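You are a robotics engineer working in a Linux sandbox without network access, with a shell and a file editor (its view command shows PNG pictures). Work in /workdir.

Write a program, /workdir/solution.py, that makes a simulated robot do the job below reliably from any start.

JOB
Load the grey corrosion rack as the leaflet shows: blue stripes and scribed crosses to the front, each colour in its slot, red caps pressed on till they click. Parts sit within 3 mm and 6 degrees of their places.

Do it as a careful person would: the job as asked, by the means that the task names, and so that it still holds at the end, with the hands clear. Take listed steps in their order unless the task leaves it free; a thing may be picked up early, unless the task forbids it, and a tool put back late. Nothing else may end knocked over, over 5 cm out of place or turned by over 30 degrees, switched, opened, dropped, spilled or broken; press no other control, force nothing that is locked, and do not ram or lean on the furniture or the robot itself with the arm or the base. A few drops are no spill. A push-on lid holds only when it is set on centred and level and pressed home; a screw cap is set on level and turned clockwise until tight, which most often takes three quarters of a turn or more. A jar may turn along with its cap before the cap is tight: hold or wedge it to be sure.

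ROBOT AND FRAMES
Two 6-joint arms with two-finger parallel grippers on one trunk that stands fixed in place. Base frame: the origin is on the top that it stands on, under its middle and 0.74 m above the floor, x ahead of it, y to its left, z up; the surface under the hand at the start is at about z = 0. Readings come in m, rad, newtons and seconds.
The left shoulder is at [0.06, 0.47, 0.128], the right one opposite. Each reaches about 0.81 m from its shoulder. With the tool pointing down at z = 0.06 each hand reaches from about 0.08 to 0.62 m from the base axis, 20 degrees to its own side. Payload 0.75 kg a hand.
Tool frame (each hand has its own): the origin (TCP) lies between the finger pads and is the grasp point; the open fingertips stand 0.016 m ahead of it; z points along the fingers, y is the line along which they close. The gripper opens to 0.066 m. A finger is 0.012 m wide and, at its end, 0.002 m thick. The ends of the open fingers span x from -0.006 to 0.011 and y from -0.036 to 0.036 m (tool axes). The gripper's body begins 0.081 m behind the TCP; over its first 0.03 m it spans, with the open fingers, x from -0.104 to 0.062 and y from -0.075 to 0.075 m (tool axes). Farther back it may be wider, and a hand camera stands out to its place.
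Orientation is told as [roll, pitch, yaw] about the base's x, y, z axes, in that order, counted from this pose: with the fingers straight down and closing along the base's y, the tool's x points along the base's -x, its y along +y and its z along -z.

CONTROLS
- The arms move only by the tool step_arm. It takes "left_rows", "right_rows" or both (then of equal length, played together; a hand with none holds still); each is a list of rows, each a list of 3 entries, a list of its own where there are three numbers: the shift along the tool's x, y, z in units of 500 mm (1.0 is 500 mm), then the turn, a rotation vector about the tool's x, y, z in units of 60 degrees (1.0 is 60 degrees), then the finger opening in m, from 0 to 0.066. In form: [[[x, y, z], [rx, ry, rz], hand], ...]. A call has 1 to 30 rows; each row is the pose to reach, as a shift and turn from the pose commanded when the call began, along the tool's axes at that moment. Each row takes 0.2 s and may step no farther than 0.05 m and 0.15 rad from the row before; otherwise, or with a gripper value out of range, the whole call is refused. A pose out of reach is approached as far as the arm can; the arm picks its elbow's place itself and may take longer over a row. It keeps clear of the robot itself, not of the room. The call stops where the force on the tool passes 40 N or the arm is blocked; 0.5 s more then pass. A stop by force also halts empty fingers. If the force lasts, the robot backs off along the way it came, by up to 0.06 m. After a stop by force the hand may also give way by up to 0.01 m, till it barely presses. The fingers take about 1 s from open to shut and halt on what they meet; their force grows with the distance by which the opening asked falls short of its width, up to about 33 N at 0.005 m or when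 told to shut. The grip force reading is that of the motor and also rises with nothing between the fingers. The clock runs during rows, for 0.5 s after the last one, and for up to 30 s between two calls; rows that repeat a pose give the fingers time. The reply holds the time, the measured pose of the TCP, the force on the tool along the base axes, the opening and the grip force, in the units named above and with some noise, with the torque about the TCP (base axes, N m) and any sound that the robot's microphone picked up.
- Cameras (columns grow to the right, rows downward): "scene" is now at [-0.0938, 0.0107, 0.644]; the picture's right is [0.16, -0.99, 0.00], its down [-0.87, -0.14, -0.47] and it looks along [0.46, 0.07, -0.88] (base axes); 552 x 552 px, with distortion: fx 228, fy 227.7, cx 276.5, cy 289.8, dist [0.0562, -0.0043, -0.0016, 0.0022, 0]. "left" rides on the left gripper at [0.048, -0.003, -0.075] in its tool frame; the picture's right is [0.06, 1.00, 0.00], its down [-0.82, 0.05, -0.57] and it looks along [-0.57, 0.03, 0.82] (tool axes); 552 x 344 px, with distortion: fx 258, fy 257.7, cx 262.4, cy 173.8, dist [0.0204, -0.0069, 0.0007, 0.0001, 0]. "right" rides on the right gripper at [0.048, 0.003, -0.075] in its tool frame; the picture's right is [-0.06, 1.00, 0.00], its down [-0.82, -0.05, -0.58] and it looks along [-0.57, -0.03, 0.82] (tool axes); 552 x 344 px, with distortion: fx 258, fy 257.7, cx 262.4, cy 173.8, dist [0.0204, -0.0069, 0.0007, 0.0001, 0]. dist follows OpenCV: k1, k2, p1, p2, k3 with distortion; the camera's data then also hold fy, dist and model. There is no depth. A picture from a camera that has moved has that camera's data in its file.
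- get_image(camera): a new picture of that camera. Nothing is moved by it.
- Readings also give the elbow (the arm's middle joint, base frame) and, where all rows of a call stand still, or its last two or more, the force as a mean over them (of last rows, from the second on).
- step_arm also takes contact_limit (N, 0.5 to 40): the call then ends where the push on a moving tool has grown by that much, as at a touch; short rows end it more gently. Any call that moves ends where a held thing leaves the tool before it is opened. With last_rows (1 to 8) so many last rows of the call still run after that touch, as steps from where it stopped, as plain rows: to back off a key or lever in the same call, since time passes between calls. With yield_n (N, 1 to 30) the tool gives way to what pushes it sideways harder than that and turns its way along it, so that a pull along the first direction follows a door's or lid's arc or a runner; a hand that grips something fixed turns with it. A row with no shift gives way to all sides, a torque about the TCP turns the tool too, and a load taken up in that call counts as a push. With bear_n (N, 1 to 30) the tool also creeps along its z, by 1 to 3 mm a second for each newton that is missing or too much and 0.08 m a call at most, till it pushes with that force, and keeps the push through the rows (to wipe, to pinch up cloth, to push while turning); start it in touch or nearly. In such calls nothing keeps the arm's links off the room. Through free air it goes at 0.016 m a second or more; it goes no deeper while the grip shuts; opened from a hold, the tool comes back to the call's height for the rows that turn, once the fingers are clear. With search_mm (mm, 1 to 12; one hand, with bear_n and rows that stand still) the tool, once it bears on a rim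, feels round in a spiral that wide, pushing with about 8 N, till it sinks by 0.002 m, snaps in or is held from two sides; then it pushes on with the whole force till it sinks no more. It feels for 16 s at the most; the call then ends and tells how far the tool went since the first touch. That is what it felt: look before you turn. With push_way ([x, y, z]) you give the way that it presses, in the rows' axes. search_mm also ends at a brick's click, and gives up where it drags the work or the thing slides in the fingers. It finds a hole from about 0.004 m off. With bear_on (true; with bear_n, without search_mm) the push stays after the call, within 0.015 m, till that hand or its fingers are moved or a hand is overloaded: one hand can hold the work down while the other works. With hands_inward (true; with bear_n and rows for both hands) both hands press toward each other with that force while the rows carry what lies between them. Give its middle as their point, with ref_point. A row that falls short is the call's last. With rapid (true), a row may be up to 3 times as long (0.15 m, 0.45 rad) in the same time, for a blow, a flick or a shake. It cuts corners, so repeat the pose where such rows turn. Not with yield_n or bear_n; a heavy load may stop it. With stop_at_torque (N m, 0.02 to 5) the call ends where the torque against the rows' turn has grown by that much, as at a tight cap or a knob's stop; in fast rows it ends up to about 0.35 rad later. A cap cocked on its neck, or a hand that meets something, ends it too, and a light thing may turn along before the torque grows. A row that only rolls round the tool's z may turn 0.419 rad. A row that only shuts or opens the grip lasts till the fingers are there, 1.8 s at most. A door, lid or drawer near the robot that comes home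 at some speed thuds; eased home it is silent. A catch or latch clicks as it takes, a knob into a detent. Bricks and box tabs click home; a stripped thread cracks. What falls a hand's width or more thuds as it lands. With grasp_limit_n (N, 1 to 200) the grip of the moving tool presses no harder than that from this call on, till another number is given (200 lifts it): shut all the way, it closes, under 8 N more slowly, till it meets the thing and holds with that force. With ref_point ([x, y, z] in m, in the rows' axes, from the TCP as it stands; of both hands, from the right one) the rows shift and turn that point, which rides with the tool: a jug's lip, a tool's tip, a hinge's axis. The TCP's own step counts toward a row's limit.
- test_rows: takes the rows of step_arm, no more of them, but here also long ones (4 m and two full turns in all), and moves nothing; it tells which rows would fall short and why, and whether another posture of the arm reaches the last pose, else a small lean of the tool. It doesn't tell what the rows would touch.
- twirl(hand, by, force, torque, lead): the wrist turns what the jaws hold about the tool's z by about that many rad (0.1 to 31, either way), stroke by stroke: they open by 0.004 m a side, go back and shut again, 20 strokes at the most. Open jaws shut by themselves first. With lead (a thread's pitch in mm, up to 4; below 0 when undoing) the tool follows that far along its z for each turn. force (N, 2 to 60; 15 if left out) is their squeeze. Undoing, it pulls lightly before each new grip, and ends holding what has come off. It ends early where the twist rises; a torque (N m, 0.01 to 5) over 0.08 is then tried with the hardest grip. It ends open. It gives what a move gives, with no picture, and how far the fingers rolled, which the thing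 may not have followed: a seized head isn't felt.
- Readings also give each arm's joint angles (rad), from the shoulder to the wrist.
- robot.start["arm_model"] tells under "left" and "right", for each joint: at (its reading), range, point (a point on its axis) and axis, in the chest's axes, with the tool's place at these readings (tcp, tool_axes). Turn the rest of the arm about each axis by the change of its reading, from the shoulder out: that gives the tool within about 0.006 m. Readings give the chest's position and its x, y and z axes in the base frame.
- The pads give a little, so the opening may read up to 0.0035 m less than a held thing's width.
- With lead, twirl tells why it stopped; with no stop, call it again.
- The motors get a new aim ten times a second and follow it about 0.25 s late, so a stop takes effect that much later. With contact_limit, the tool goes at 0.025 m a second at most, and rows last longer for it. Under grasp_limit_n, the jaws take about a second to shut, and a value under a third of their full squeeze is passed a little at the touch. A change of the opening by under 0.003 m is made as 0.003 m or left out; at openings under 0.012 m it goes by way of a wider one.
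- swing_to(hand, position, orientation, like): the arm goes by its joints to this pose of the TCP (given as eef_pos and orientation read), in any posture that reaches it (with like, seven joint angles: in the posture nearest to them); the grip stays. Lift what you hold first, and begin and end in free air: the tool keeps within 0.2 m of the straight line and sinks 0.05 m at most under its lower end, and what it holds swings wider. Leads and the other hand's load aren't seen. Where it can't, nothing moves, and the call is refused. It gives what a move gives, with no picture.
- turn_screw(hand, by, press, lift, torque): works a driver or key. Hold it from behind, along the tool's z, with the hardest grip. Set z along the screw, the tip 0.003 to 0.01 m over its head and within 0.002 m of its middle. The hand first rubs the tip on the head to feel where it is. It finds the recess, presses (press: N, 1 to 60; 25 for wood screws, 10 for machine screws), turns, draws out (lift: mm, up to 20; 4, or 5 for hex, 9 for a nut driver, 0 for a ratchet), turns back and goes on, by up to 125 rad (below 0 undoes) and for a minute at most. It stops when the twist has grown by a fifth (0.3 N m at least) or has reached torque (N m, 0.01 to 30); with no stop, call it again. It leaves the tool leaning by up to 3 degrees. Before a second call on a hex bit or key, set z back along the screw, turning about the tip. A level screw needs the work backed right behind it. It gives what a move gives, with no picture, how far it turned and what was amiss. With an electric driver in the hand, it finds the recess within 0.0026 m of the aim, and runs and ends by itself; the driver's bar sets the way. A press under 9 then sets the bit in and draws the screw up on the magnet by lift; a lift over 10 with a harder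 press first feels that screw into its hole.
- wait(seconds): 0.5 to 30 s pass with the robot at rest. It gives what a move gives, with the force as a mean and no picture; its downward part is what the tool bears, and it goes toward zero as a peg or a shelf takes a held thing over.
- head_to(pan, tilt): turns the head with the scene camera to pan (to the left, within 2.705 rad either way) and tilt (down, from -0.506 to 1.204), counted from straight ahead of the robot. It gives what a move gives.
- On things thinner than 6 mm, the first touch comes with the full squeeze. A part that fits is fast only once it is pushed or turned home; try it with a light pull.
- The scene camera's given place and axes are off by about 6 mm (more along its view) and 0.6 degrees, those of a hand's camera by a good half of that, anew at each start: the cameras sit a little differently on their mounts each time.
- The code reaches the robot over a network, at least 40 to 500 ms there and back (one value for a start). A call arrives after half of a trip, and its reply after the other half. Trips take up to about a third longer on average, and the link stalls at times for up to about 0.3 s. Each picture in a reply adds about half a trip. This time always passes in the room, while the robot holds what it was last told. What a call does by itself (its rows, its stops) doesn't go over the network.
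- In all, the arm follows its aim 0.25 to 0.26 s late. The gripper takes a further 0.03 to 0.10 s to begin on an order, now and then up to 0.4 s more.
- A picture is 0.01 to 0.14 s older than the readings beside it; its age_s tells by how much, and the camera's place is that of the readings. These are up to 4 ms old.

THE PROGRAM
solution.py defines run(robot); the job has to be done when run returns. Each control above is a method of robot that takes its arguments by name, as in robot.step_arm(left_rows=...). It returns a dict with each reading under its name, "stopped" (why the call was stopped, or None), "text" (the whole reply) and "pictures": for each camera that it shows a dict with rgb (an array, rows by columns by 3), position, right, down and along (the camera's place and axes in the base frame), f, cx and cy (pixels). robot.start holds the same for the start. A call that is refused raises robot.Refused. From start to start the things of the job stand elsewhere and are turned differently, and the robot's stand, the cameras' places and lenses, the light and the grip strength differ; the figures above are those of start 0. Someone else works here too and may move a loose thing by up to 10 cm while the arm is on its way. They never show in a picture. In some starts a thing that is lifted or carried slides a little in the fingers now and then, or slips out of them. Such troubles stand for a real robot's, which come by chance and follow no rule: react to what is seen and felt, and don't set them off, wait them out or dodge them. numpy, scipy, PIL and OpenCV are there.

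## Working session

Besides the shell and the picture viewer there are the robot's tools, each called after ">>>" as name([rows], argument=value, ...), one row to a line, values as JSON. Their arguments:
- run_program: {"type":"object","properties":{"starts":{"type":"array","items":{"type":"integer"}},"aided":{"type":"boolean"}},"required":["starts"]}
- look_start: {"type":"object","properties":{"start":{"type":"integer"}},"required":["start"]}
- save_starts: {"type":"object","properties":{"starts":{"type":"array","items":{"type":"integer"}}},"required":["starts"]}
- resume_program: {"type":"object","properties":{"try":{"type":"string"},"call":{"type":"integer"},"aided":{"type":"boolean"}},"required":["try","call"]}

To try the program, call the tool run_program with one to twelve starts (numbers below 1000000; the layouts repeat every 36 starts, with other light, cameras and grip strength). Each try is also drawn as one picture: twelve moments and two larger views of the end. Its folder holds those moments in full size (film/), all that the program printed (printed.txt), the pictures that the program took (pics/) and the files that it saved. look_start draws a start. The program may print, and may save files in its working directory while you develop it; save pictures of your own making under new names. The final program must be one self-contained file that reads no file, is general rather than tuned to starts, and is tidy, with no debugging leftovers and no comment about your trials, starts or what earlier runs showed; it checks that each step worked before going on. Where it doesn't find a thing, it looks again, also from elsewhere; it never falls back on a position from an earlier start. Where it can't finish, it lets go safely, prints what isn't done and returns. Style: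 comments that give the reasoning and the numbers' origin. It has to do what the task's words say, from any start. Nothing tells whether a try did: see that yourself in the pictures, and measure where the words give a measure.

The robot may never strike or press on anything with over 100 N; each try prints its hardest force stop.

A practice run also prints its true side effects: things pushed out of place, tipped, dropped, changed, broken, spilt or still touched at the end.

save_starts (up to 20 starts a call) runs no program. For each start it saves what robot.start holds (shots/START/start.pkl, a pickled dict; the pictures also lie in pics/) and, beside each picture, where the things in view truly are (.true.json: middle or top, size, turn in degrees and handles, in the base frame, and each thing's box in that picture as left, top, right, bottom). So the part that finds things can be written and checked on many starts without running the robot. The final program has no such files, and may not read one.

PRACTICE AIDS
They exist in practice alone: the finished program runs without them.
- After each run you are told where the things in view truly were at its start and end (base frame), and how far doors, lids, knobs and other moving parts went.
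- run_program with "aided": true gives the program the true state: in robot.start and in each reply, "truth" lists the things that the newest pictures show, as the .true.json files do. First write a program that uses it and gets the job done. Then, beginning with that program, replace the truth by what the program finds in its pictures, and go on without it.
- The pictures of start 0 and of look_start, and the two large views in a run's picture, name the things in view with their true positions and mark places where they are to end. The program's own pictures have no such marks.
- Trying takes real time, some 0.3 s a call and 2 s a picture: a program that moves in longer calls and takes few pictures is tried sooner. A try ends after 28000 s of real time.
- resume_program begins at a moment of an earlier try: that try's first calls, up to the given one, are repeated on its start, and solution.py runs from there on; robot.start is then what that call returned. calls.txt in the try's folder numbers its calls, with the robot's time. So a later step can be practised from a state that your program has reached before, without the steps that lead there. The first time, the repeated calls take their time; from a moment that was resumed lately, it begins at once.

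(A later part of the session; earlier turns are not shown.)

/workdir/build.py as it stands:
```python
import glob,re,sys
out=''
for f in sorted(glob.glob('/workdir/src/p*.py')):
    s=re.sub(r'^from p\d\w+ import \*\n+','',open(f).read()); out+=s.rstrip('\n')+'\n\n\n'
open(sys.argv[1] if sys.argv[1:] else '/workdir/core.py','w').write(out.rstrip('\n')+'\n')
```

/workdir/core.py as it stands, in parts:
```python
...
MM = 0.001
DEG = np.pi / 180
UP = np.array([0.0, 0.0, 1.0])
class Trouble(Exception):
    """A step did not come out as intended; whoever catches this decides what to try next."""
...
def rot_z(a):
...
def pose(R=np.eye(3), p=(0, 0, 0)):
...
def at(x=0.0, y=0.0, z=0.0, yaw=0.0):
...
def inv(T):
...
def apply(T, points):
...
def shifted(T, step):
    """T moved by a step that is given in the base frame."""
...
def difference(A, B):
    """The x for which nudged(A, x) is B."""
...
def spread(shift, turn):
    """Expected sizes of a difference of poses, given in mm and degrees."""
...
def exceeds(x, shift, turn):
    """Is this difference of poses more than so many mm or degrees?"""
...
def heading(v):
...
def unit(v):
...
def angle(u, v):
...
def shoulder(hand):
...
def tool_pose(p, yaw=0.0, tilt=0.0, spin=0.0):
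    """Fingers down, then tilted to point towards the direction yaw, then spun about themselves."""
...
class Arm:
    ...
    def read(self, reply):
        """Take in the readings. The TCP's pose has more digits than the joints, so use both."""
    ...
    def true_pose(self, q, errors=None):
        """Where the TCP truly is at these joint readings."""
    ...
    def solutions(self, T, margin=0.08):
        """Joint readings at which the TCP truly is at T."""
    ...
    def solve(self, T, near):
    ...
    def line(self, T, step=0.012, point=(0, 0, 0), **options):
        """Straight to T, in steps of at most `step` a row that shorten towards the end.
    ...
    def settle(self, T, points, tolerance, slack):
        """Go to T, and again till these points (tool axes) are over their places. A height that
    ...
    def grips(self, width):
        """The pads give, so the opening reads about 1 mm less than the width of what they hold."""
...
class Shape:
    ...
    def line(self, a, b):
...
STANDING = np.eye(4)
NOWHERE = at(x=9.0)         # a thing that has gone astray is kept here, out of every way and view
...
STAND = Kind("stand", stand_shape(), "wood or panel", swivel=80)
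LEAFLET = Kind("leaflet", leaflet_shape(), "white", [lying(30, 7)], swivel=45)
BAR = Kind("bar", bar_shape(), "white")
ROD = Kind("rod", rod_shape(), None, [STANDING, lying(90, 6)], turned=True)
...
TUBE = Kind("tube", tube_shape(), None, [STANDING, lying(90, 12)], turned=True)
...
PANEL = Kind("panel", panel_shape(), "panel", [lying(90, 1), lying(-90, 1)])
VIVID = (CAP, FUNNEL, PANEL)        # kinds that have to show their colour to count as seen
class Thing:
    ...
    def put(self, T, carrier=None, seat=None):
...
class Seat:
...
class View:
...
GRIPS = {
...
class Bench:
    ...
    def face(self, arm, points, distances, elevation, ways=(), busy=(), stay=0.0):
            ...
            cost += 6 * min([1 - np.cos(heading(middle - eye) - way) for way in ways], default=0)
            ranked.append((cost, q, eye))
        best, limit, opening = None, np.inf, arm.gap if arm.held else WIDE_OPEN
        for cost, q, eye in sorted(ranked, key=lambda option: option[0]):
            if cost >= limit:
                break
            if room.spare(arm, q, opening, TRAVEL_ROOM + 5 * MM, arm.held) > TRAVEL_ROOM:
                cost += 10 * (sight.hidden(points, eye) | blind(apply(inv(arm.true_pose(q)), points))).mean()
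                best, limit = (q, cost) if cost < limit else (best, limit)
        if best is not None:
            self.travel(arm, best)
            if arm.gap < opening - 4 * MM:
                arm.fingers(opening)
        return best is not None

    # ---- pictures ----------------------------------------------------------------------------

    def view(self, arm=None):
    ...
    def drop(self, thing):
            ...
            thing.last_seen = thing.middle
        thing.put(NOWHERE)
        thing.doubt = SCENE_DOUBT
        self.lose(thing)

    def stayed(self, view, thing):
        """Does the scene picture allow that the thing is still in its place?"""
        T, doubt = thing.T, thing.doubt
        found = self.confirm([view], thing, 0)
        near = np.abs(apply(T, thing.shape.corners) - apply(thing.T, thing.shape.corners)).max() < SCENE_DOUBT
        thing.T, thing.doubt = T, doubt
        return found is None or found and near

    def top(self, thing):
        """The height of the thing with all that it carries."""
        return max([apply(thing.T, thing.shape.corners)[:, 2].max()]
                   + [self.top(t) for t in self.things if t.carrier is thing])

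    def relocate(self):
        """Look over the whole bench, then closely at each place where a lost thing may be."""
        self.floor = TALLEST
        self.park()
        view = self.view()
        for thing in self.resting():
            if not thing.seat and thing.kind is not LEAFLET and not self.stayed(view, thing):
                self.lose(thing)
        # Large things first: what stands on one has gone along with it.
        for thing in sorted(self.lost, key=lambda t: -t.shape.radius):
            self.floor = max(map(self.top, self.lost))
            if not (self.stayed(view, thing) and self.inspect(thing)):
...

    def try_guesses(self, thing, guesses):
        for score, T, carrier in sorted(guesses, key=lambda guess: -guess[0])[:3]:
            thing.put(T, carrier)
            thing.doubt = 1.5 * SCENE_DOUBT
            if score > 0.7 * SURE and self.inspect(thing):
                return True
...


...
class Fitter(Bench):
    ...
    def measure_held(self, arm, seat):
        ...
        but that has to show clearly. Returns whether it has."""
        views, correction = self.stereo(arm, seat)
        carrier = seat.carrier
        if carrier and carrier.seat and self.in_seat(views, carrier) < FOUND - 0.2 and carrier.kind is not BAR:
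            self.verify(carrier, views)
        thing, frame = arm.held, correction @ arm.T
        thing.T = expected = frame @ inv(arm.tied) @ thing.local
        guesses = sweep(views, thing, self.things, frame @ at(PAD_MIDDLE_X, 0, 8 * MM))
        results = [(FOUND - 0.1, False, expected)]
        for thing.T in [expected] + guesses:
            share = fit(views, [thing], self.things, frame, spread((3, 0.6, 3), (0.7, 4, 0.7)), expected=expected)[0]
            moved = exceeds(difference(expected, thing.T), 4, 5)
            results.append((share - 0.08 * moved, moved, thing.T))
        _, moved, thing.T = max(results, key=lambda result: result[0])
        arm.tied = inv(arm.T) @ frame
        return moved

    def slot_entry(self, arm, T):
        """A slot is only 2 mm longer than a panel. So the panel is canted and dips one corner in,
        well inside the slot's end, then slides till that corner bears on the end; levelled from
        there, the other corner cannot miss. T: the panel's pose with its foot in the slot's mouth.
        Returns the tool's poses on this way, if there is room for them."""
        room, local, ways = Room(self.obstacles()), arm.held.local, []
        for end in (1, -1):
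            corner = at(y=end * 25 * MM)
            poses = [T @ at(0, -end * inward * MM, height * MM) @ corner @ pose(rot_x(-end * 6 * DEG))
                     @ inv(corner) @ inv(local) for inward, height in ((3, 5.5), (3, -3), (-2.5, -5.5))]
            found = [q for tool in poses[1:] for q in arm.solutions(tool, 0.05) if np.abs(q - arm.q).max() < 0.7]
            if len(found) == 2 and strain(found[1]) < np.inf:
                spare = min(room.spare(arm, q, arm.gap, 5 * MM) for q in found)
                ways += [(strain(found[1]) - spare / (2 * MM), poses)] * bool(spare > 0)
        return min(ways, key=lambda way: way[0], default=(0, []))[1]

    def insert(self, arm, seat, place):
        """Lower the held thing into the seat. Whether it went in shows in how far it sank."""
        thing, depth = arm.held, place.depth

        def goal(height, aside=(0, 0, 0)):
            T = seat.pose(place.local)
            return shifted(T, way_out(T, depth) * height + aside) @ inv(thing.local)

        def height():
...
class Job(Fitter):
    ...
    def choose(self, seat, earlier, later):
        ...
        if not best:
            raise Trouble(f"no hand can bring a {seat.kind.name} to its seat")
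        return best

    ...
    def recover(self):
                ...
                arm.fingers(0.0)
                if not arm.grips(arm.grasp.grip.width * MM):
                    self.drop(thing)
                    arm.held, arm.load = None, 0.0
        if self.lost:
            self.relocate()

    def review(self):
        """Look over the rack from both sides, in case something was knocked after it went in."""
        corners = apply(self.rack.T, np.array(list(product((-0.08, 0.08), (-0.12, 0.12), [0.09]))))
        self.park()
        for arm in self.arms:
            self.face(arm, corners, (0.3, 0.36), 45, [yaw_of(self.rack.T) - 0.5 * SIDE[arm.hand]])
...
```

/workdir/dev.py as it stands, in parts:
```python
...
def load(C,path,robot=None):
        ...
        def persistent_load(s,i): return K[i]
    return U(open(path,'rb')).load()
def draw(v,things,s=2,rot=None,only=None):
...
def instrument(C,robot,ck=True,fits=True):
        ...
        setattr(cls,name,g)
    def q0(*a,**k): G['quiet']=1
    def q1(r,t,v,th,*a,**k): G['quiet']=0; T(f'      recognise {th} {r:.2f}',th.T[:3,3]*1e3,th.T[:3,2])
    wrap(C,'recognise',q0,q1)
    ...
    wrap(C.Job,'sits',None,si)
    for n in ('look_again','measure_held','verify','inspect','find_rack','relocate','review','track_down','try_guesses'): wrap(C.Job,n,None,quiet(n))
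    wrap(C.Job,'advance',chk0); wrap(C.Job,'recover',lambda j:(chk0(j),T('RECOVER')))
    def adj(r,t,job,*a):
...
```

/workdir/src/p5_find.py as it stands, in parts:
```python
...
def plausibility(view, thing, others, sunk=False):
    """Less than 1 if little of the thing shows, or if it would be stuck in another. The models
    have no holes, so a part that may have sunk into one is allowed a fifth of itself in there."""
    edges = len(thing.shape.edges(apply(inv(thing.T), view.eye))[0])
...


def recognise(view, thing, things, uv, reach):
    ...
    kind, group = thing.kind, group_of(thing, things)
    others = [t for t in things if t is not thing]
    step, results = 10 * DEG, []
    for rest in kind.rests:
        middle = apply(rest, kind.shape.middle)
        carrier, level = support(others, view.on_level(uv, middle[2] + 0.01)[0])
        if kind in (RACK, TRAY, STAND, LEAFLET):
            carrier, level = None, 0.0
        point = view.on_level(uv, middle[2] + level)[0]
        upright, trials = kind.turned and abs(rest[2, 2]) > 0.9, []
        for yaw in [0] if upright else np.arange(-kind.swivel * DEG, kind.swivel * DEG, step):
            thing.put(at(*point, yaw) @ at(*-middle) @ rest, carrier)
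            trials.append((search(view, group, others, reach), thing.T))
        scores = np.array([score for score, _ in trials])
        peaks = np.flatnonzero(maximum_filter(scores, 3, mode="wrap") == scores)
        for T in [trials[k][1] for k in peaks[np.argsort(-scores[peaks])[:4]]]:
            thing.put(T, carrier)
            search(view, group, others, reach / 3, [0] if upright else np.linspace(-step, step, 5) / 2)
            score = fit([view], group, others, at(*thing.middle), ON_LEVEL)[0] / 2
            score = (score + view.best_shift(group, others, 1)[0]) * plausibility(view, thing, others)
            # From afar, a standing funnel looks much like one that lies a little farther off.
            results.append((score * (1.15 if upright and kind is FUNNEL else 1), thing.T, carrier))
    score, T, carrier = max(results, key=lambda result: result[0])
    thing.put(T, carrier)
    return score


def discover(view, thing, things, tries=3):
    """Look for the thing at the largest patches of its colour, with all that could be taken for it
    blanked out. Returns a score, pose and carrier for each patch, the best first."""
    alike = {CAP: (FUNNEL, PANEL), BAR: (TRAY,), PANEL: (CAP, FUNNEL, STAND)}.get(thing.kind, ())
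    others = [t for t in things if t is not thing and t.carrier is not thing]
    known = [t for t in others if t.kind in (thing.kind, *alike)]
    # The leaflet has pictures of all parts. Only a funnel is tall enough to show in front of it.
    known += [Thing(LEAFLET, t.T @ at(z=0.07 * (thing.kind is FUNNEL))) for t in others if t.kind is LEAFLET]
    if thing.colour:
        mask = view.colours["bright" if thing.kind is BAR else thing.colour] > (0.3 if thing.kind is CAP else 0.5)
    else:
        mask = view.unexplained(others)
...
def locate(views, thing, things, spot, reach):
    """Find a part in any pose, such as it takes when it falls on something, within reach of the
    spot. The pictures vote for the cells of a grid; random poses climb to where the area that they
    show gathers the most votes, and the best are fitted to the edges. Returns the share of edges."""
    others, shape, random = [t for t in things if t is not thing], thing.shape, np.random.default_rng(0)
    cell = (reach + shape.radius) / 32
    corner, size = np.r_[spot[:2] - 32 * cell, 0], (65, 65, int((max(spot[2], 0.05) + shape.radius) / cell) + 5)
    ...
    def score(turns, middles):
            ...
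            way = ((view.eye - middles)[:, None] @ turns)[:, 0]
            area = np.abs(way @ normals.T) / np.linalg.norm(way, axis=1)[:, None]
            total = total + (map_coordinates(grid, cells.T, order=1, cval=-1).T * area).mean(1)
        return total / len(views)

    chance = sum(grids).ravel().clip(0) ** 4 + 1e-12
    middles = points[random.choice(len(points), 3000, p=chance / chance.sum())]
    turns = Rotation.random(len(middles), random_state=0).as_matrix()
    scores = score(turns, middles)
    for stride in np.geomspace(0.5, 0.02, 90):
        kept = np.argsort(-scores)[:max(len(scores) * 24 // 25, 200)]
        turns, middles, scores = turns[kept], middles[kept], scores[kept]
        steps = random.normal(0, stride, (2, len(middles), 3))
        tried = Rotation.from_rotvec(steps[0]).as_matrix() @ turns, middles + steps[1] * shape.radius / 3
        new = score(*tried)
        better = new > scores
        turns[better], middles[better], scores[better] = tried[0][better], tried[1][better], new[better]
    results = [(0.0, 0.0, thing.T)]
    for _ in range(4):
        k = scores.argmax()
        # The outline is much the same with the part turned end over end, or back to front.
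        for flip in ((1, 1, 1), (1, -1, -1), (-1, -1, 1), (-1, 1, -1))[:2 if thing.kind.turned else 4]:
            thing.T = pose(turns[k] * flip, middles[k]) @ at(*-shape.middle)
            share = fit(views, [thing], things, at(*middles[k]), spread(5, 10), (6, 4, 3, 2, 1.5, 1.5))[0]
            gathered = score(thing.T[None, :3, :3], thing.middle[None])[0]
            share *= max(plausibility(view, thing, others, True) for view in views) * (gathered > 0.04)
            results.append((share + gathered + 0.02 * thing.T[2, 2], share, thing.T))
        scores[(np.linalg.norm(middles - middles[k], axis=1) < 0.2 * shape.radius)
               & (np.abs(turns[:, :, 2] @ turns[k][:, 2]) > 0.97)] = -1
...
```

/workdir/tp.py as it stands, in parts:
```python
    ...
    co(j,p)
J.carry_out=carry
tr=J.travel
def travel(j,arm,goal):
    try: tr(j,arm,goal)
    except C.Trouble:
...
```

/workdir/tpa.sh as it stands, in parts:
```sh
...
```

```bash
cd /workdir && python pa.py <<'E'
@@ 5
TABLE_LOW, TABLE_HIGH = np.array([-0.1, -0.7])
====
TABLE_LOW, TABLE_HIGH = np.array([0.0, -0.72])
@@ 5
np.array([0.85, 0.7])     # the part
====
np.array([0.8, 0.72])    # the part
@@ 5
def plausibility(view, thing, others, sunk=False):
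...
    skin = apply(thing.T, thing.kind.skin)
====
def showing(view, thing, others):
    """1 if enough of the thing's edges are in plain view to judge by, else less."""
    edges = len(thing.shape.edges(apply(inv(thing.T), view.eye))[0])
    return min(1, len(view.edges_of(thing, others)[0]) / (0.3 * edges))


def plausibility(view, thing, others, sunk=False):
    """Less than 1 if little of the thing shows, or if it would be stuck in another. The models
    have no holes, so a part that may have sunk into one is allowed a fifth of itself in there."""
@@ 5
    return min(1, len(view.edges_of(thing, others)[0]) / (0.3 * edges)) * (0.4 if stuck else 1)
====
    return showing(view, thing, others) * (0.4 if stuck else 1)
@@ 5
    if thing.colour:
        image = view.colours["bright" if thing.kind is BAR else thing.colour]
...
    for other in others + view.limbs:
        behind
====
    # Closing fills in a panel's cross. A colour that another thing accounts for tells nothing.
    size = int(4 * MM * view.focal[0] / np.linalg.norm(points.mean(0) - view.eye)) + 2
    image = 2 * cv2.morphologyEx(view.colours[thing.colour], cv2.MORPH_CLOSE, np.ones((size, size))) - 1
    alike = view.covered_by([t for t in others if t.colour == thing.colour or t.kind is LEAFLET], 1)
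    uv = view.project(points)
    found = view.lookup(np.where(alike, image.clip(None, 0), image), uv) * view.sees(uv)
@@ 5
    """Find a part in any pose, such as it takes when it falls on something, within reach of the
...
    others, shape, random =
====
    """Poses in which a vivid part may have come to lie, in any way, within reach of the spot.
    The pictures vote for the cells of a grid, and random poses climb to where the area that they
    show gathers the most votes."""
@@ 5
            area = np.abs(way @ normals.T) / np.linalg.norm(way, axis=1)[:, None]
====
            area = np.abs(way @ normals.T) / np.linalg.norm(way, axis=1)[:, None] ** 3
@@ 5
        return total / len(views)
====
        return total
@@ 5
    results = [(0.0, 0.0, thing.T)]
...
def sample(view
====
    found = []
    for _ in range(5):
        k = scores.argmax()
        # The outline is much the same with the part turned end over end, or back to front.
        flips = ((1, 1, 1), (1, -1, -1), (-1, -1, 1), (-1, 1, -1))[:2 if thing.kind.turned else 4]
        found += [pose(turns[k] * flip, middles[k]) @ at(*-shape.middle) for flip in flips]
        scores[(np.linalg.norm(middles - middles[k], axis=1) < 0.1 * shape.radius)
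               & (np.abs(turns[:, :, 2] @ turns[k][:, 2]) > 0.99)] = -np.inf
    return found


def borne_out(views, thing, things):
    """Fit a part's pose, free in all directions, and tell how well the pictures bear it out."""
    others = [t for t in things if t is not thing]
    share = fit(views, [thing], things, at(*thing.middle), spread(4, 8), (6, 4, 3, 2, 1.5, 1.5))[0]
    if thing.kind in VIVID:
        share *= min(1, np.median([coverage(view, thing, others) for view in views]) / 0.5)
    above = apply(thing.T, thing.shape.corners)[:, 2].min() > -4 * MM
    return share * above * np.sort([plausibility(view, thing, others, True) for view in views])[-2:].mean()


@@ 3
        self.last_seen = None       # where it was before it went astray
====
        self.last_seen = None       # where it was before it went astray
        self.haunts = {}            # the seats that it has been in or on its way to, and its pose there
@@ 3
        self.carrier, self.seat, self.askew = carrier, seat, False
        self.T = T
====
        self.carrier, self.seat, self.askew = carrier, seat, False
        self.T = T
        if seat:
            self.haunts[seat] = self.local
@@ 7
    def other(self, arm):
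====
    def occupant(self, seat):
        return next((thing for thing in self.things if thing.seat is seat), None)

    def other(self, arm):
@@ 9
    def occupant(self, seat):
        return next((thing for thing in self.things if thing.seat is seat), None)

====
@@ 7
    def face(self, arm, points, distances, elevation, ways=(), busy=(), stay=0.0):
        """Bring the hand's camera to where it sees the points, looking down at about that angle
        and towards one of these headings. The other arm is going to be in the postures `busy`."""
====
    def face(self, arm, points, distances, elevation, ways=(), busy=(), stay=0.0, used=()):
        """Bring the hand's camera to where it sees the points, looking down at about that angle
        and towards one of these headings, and from none of the places `used` already. The other
        arm is going to be in the postures `busy`."""
@@ 7
            ranked.append((cost, q, eye))
====
            cost += sum(8 * np.exp(-(angle(eye - middle, place - middle) / 0.3) ** 2) for place in used)
            ranked.append((cost, q, eye))
@@ 7
    def nearest_arm(self, point):
...
    def spot_nearby(
====
    def nearest_arms(self, point):
        return sorted(self.arms, key=lambda arm: np.linalg.norm(point - shoulder(arm.hand)) + 9 * bool(arm.held))

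    def close_views(self, thing):
        """Close pictures of the thing from up to three sides, as many as are asked for."""
        upright, used = thing.kind is STAND or thing.kind is PANEL and thing.seat, []
        # The camera sits 0.09 m behind the fingertips, which have to stay above the floor.
        distance = max(0.17 + 0.6 * thing.shape.radius, self.floor + 0.12 - self.top(thing))
        for turn in (0, 0.7, -0.7):
            tops = apply(thing.T, thing.shape.corners)
            tops[:, 2] = tops[:, 2].max() + 2 * MM
            for arm in self.nearest_arms(thing.middle):
                way = heading(thing.T[:3, 0] if upright else thing.middle - shoulder(arm.hand)) + turn
                if self.face(arm, tops, (distance, distance + 0.05), 48 if upright else 60, [way], used=used):
                    used.append(apply(arm.T, CAMERA))
                    yield self.view(arm)
                    break

@@ 7
            if not (self.stayed(view, thing) and self.inspect(thing)):
====
            thing.doubt = SCENE_DOUBT
            if thing.astray or not (self.stayed(view, thing) and self.inspect(thing)):
@@ 7
        """Try what the scene camera suggests; then let the hands' cameras search the bench."""
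...
    def try_guesses(
====
        """Look where the thing was last and where the scene camera suggests; then let the hands'
        cameras search the bench."""
        guesses, last, tried = discover(scene, thing, self.things, 5), thing.last_seen, []
        if thing.kind not in GRIPS:
            score = recognise(scene, thing, self.things, scene.project(last)[0], 0.12)
            return self.try_guesses(thing, guesses + [(score, thing.T, None)])

        def follow_up(guesses, spots=()):
            # A vivid part that leans on something matches none of its resting poses well.
            least = SURE * (0.4 if thing.kind in VIVID else 0.7)
            found = [(score, apply(T, thing.shape.middle)) for score, T, _ in guesses if score > least]
            found += [(SURE, spot) for spot in spots]
            for _, spot in sorted(found, key=lambda f: np.linalg.norm((f[1] - last)[:2]) - 0.15 * f[0])[:4]:
                if all(np.linalg.norm((spot - other)[:2]) > 0.035 for other in tried):
                    tried.append(spot)
                    if self.look_round(thing, spot):
                        return True
            return False

        below = np.r_[last[:2], min(last[2], 0.05)]
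        if follow_up(guesses, [below]):
            return True
        # From 0.3 m, a picture shows a patch of about 0.2 m between and beyond the fingers.
        spots = [np.array([x, y, 0.03]) for x, y in product((0.18, 0.36, 0.54), np.linspace(-0.54, 0.54, 7))]
        for spot in sorted(spots, key=lambda spot: np.linalg.norm(spot - last)):
            thing.put(NOWHERE)
            arm = self.nearest_arms(spot)[0]
            if self.face(arm, spot[None], (0.26, 0.32), 70) and follow_up(discover(self.view(arm), thing, self.things, 5)):
                return True
        return False

    def look_round(self, thing, spot):
        """Look for a part near the spot from three sides."""
        thing.put(NOWHERE)
        views = list(self.close_views(Thing(thing.kind, at(*(spot - thing.shape.middle)))))
        if not views or self.make_out(views, thing, spot) < FOUND + 0.05:
            return False
        return thing.kind is not BAR or self.inspect(thing)

    def make_out(self, views, thing, spot):
        """Give the part the pose near the spot that the pictures bear out best: in a seat into
        which it may have fallen, resting on a top, or lying anyhow. Returns how well they do."""
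        thing.put(NOWHERE)
        haunts = {seat: seat.pose(local) for seat, local in thing.haunts.items() if not self.occupant(seat)}
        guesses = [(0.1, T) for T in haunts.values()]
        guesses += [(0.03, T) for view in views for _, T, _ in discover(view, thing, self.things)]
        if thing.kind in VIVID:
            guesses += [(0.0, T) for T in locate(views, thing, self.things, spot, 0.05)]
        results = [(0.0, 0.0, NOWHERE)]
        for bonus, thing.T in guesses:
            if np.linalg.norm((thing.middle - spot)[:2]) < 0.15:
                share = borne_out(views, thing, self.things)
                results.append((share + bonus + 0.02 * thing.T[2, 2], share, thing.T))
        _, share, T = max(results, key=lambda result: result[0])
        thing.put(T, support(self.things, apply(T, thing.shape.middle))[0])
        thing.doubt = 3 * MM if thing.kind is BAR else 1.5 * MM
        # A part that stands about upright over one of these seats is in it, though maybe not home.
        for seat, home in haunts.items():
            if np.linalg.norm(thing.middle - apply(home, thing.shape.middle)) < 0.03 and T[2, 2] > 0.5:
                thing.put(home, seat.carrier, seat)
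                if thing.off_home(T):
                    thing.T, thing.askew = T, True
        return share

@@ 3
    def __str__(self):
====
    def off_home(self, T):
        """Is T too far from the thing's pose in its seat? The job allows 3 mm and 6 degrees; the
        thing cannot truly lie deeper than its seat lets it."""
        shift = inv(self.T)[:3, :3] @ (apply(T, self.shape.middle) - self.middle)
        turn = angle(T[:3, 2], self.T[:3, 2]) if self.kind.turned else np.linalg.norm(difference(self.T, T)[3:])
        return exceeds(np.r_[shift[:2], max(shift[2], 0), turn], 2.9, 5.7)

    def __str__(self):
@@ 6
        self.here = Seat(thing.kind, thing, STANDING, thing.seat.home.depth / MM if thing.seat else 0)
====
        self.here = Seat(thing.kind, thing, STANDING, thing.seat.home.depth / MM if thing.seat else 0)
@@ 8
    def measure_held(self, arm, seat):
...
        results = [(FOUND - 0.1, False, expected)]
====
    def measure_held(self, arm, seat, way=()):
        """Find the seat and the held thing anew. The thing may have slid or swung between the pads,
        or been pushed back by one of these steps, but that has to show clearly. Returns whether it has."""
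        views, correction = self.stereo(arm, seat)
        carrier = seat.carrier
        if carrier and carrier.kind in (ROD, TUBE) and self.in_seat(views, carrier) < FOUND - 0.2:
            if max(showing(view, carrier, self.things) for view in views) == 1:
                self.verify(carrier, views)
        thing, frame, guesses = arm.held, correction @ arm.T, []
        expected = frame @ inv(arm.tied) @ thing.local
        for step in (np.zeros(3), *way):
            thing.T = shifted(expected, step)
            guesses += sweep(views, thing, self.things, frame @ at(PAD_MIDDLE_X, 0, 8 * MM))
@@ 8
        entered = depth - min(0.55 * depth, 4 * MM) if depth else 3 * MM
====
        entered = depth - 3.8 * MM if depth else 3 * MM
        back = way_out(seat.pose(place.local), depth)
        pushed = [back * step for step in np.arange(depth, 10 * MM, -18 * MM)]
@@ 8
            middle = feet(thing).mean(0)
====
            middle, gap = feet(thing).mean(0), arm.gap
@@ 8
            if height() < entered:
====
            if height() < entered and abs(arm.gap - gap) < 1.5 * MM:
@@ 8
                        not self.measure_held(arm, seat)
====
                        not self.measure_held(arm, seat, pushed)
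@@ 8
            T = seat.pose(place.local)
            arm.line(shifted(arm.T, way_out(T, depth) * (depth + 10 * MM - min(height(), depth))), 5 * MM)
====
            arm.line(shifted(arm.T, back * (depth + 10 * MM - min(height(), depth))), 5 * MM)
@@ 8
        if plan.pick:
            self.pick(plan)
====
        if plan.pick:
            self.pick(plan)
        if place.depth:
            thing.haunts[seat] = place.local if seat in self.sources else seat.home.local
@@ 8
            if thing.kind in VIVID and max(coverage(view, thing, self.things) for view in views) < 0.25:
...
    # ---- pressing a cap home
====
            if thing.kind in VIVID and max(coverage(view, thing, self.things) for view in views) < 0.25:
                share = 0.0
            T, thing.T = thing.T, home
            results.append((share - 0.08 * thing.off_home(T), thing.off_home(T)))
        return max(results)

    def verify(self, thing, views, released=STANDING):
        """See that a thing is home in its seat. In doubt, look again from other sides, and make
        out from all these pictures how it lies."""
        closer, seen = self.close_views(thing), []
        while views[0]:
            share, askew = self.sits(views, thing, [STANDING, released])
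            if share > FOUND + 0.05 and not askew:
                return
            views = [next(closer, None)]
            if views[0]:
                self.tie(views, thing.carrier)
                seen += views
        if seen and max(showing(view, thing, self.things) for view in seen) > 0.7:
            seat, thing.last_seen = thing.seat, thing.middle
            thing.haunts[seat] = thing.local
            if self.make_out(seen, thing, thing.middle) < FOUND - 0.1:
                thing.put(NOWHERE)
                self.drop(thing)
            if thing.seat is not seat or thing.askew:
                raise Trouble(f"the {thing} is not home in its seat")

@@ 8
        Returns the share of edges found, whether it is askew, and its pose."""
====
        Returns the share of edges found, and whether it is askew."""
@@ 9
                if not arm.grips(arm.grasp.grip.width * MM):
====
                if arm.gap < 0.5 * MM:
@@ 8 append

    # ---- shoving a part to where it can be taken ---------------------------------------------

    def shove(self, thing, arm, q, step):
        """Lower the shut fingertips beside the thing and sweep them along this step."""
        start = arm.true_pose(q)
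        arm.fingers(0.0, grasp_limit_n=200)
        self.travel(arm, arm.solve(start @ at(z=-APPROACH), q))
        arm.line(start @ at(z=-0.02), step=0.02, rest=False)
        arm.settle(start, [(0, 0, FINGERTIP_Z)], 1.5 * MM, 1.5 * MM)
        arm.line(shifted(start, step), 4 * MM)
        arm.line(shifted(arm.T, -6 * MM * unit(step)) @ at(z=-APPROACH), rest=False)
        thing.T, thing.doubt = shifted(thing.T, step - SHOVE_GAP * unit(step)), 1.5 * SCENE_DOUBT
@@ 6
class Moves:
====
def shoves(arms, thing, obstacles):
    """Ways to push a loose thing to where a hand can take it: arm, posture beside it, and step."""
    others = [t for t in obstacles if t is not thing]
    room, skin = Room(others), apply(thing.T, thing.kind.skin) + UP * 5 * MM
    for length, way in product((0.03, 0.06), [rot_z(a * DEG)[:, 0] for a in range(0, 360, 30)]):
        if min(room.gap(skin + way * s, 2 * MM) for s in np.linspace(0.005, length, 5)) < min(room.gap(skin, 2 * MM), 1.9 * MM):
            continue
        behind = thing.middle - way * np.arange(0, 0.2, MM)[:, None]
        tip = behind[np.argmax(thing.shape.distance(apply(inv(thing.T), behind)) > SHOVE_GAP)]
        tip[2], step, options = skin[:, 2].min() + 2 * MM, way * (length + SHOVE_GAP), []
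        for arm, tilt in product(arms, range(0, 50, 8)):
            tool = tool_pose(tip, heading(tip - shoulder(arm.hand)), tilt * DEG) @ at(-PAD_MIDDLE_X, 0, -FINGERTIP_Z)
            path = [tool @ at(z=-APPROACH), tool, shifted(tool, step / 2), shifted(tool, step)]
            path = [q for T in path for q in arm.solutions(T)[:1] if strain(q) < np.inf]
            if len(path) == 4 and min(room.spare(arm, q, 0.0, MM) for q in path) > 0:
                options.append((strain(path[1]) + (tilt / 20) ** 2, arm, path[1], step))
        if options and Moves(arms, Thing(thing.kind, shifted(thing.T, way * length)), others).can_take(EASY):
            yield min(options, key=lambda option: option[0])


class Moves:
@@ 6
    def can_take(self):
        return bool(self.in_hand) or any(self.station(*choice, self.here, True) for choice in self.choices)
====
    def can_take(self, limit=np.inf):
        found = (self.station(*choice, self.here, True) for choice in self.choices)
        return bool(self.in_hand) or any(station and station.cost < limit for station in found)
@@ 6
HARDEST = 18.0          # a comfortable plan costs 0 to 4; one dearer than this is not tried
====
SHOVE_GAP = 0.014       # the fingertips come down this far beside a thing that they are to push

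# A comfortable plan costs 0 to 4. One that is not easy is compared with going by way of another
# seat, an awkward one also with setting the part down in between; the second move is a detour.
EASY, AWKWARD, HARDEST, DETOUR = 5.0, 10.0, 18.0, 3.0
@@ 9
# A plan that is not easy is compared with going by way of another seat, an awkward one also with
...
ATTEMPTS = 10
====
@@ 9
        best = best or (self.plan_aside(held[0], later) if held else self.plan_clearing(free))
        if not best:
            raise Trouble(f"no hand can bring a {seat.kind.name} to its seat")
        return best
====
        if held:
            return best or self.plan_aside(held[0], later)
        return best or self.plan_clearing(free)
@@ 9
        if not plan:
            raise Trouble(f"the {thing} cannot be moved out of the way")
====
        if not plan:
            return self.loosen(seat)
@@ 9
    def recover(self):
====
    def loosen(self, seat):
        """No hand can take any part for this seat, so push a loose one to where a hand can."""
        loose = [t for t in self.all(seat.kind) if t.colour == seat.colour and not t.seat and not t.astray]
        for thing in [] if any(arm.held for arm in self.arms) else loose:
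            options = list(shoves(self.arms, thing, self.obstacles()))
            if options:
                return self.shove(thing, *min(options, key=lambda option: option[0] + 30 * np.linalg.norm(option[3]))[1:])
        raise Trouble(f"no hand can bring a {seat.kind.name} to its seat")

    def recover(self):
E
grep -n "def si" -A1 dev.py; sed -i "s|def si(r,t,job,v,th,\*a): .*|def si(r,t,job,v,th,*a): T(f'   sits {th} {r[0]:.2f} askew {r[1]}')|; s/'track_down','try_guesses')/'track_down','try_guesses','look_round','shove')/" dev.py
python - <<'E'
s=open('/workdir/dev.py').read()
s=s.replace("    wrap(C.Job,'advance',chk0)","""    def mo(r,t,job,v,th,*a): G['quiet']=0; T(f'   make_out {th} {r:.2f}',th.middle*1e3,th.T[:3,2].round(2).tolist(),'seat' if th.seat else '','askew' if th.askew else '',f'cpu {t:.1f}')
    wrap(C.Job,'make_out',q0,mo); wrap(C.Job,'borne_out',q0)
    wrap(C.Job,'advance',chk0)""")
s=s.replace("def q1(r,t,v,th,*a,**k): G['quiet']=0;","def q1(r,t,v,th,*a,**k): G['quiet']-=1;").replace("def q0(*a,**k): G['quiet']=1","def q0(*a,**k): G['quiet']=G.get('quiet',0)+1")
s=s.replace("; wrap(C.Job,'borne_out',q0)","")
s=s.replace("    return U(open(path,'rb')).load()","""    r=U(open(path,'rb')).load()
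    for t in (r[0] if isinstance(r,tuple) else r).things: vars(t).setdefault('haunts',{t.seat:t.local} if t.seat else {})
    return r""")
open('/workdir/dev.py','w').write(s)
s=open('/workdir/tp.py').read()
s=s.replace("J.carry_out=carry","""J.carry_out=carry
sh=J.shove
def shove(j,t,arm,q,step): G['log'].append(f'SHOVE{(step*1e3).round()}'); G['k']=C.GRIPS[C.PANEL][0]; sh(j,t,arm,q,step)
J.shove=shove""")
open('/workdir/tp.py','w').write(s)
E
python build.py; ./tpa.sh 11 35 8 9
```

```text
104:    def si(r,t,job,v,th,*a): T(f'   sits {th} {r[0]:.2f} askew {r[1]}',mmdeg(C.difference(th.T@C.at(*th.shape.middle),r[2]@C.at(*th.shape.middle))))
105-    wrap(C.Job,'sits',None,si)
35 rR0 rR0 cR6 cR7 tR1 tR0 fL1 fR0 bL1 bR3 [no hand can bring a bar to its seat.] pL10 pL4 pR3 pL3 cpu 30
8 rR2 rR1 cR6 cR7 tR0 tL1 tR0 fR6 fR1 bL3 bL1 pL3 pL1 pL1 pL3 pL0 pL0 pL0 pL1 cpu 22
11 rR0 rR0 cR7 SHOVE[-44.   0.   0.] cR8* cR6 tR1 tR0 fR1 fR0 bL1 bR3 bL1 pL7 pL4 pR3 pR3 pL4 pR1 pL1 pL1 cpu 62
9 rR0 rR0 cR10 cR7* cR6 tR1 tR0 fR1 fR0 bL2 bR3 bL4 pL7 pL4 pR3 pL3 pL4 pL2 pL1 pL1 cpu 90
```

```bash
cd /workdir && ls && wc -l src/* && cat tpa.sh && cat q.py
```

```text
__pycache__
build.py
cal.py
capv.py
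coll.py
core.py
crop.py
dev.py
e2.py
ed.py
ins.py
jl.py
jl2.py
lay.py
lf.py
loc.py
mh.py
mklay.py
mont.py
old
ov
ovz.py
pa.py
pics
q.py
q2.py
res.py
rp.py
runs
shots
shw.py
smoke.py
solution.py
src
start0
sv.py
t.py
tc.py
tips.py
tp.py
tpa.sh
tr.sh
v
      0 src/__pycache__
    180 src/p1_geometry.py
    176 src/p2_arm.py
    386 src/p3_things.py
    262 src/p4_vision.py
    233 src/p5_find.py
    316 src/p6_plan.py
    512 src/p7_bench.py
    304 src/p8_job.py
    263 src/p9_job.py
   2632 totalwc: src/__pycache__: Is a directory
```

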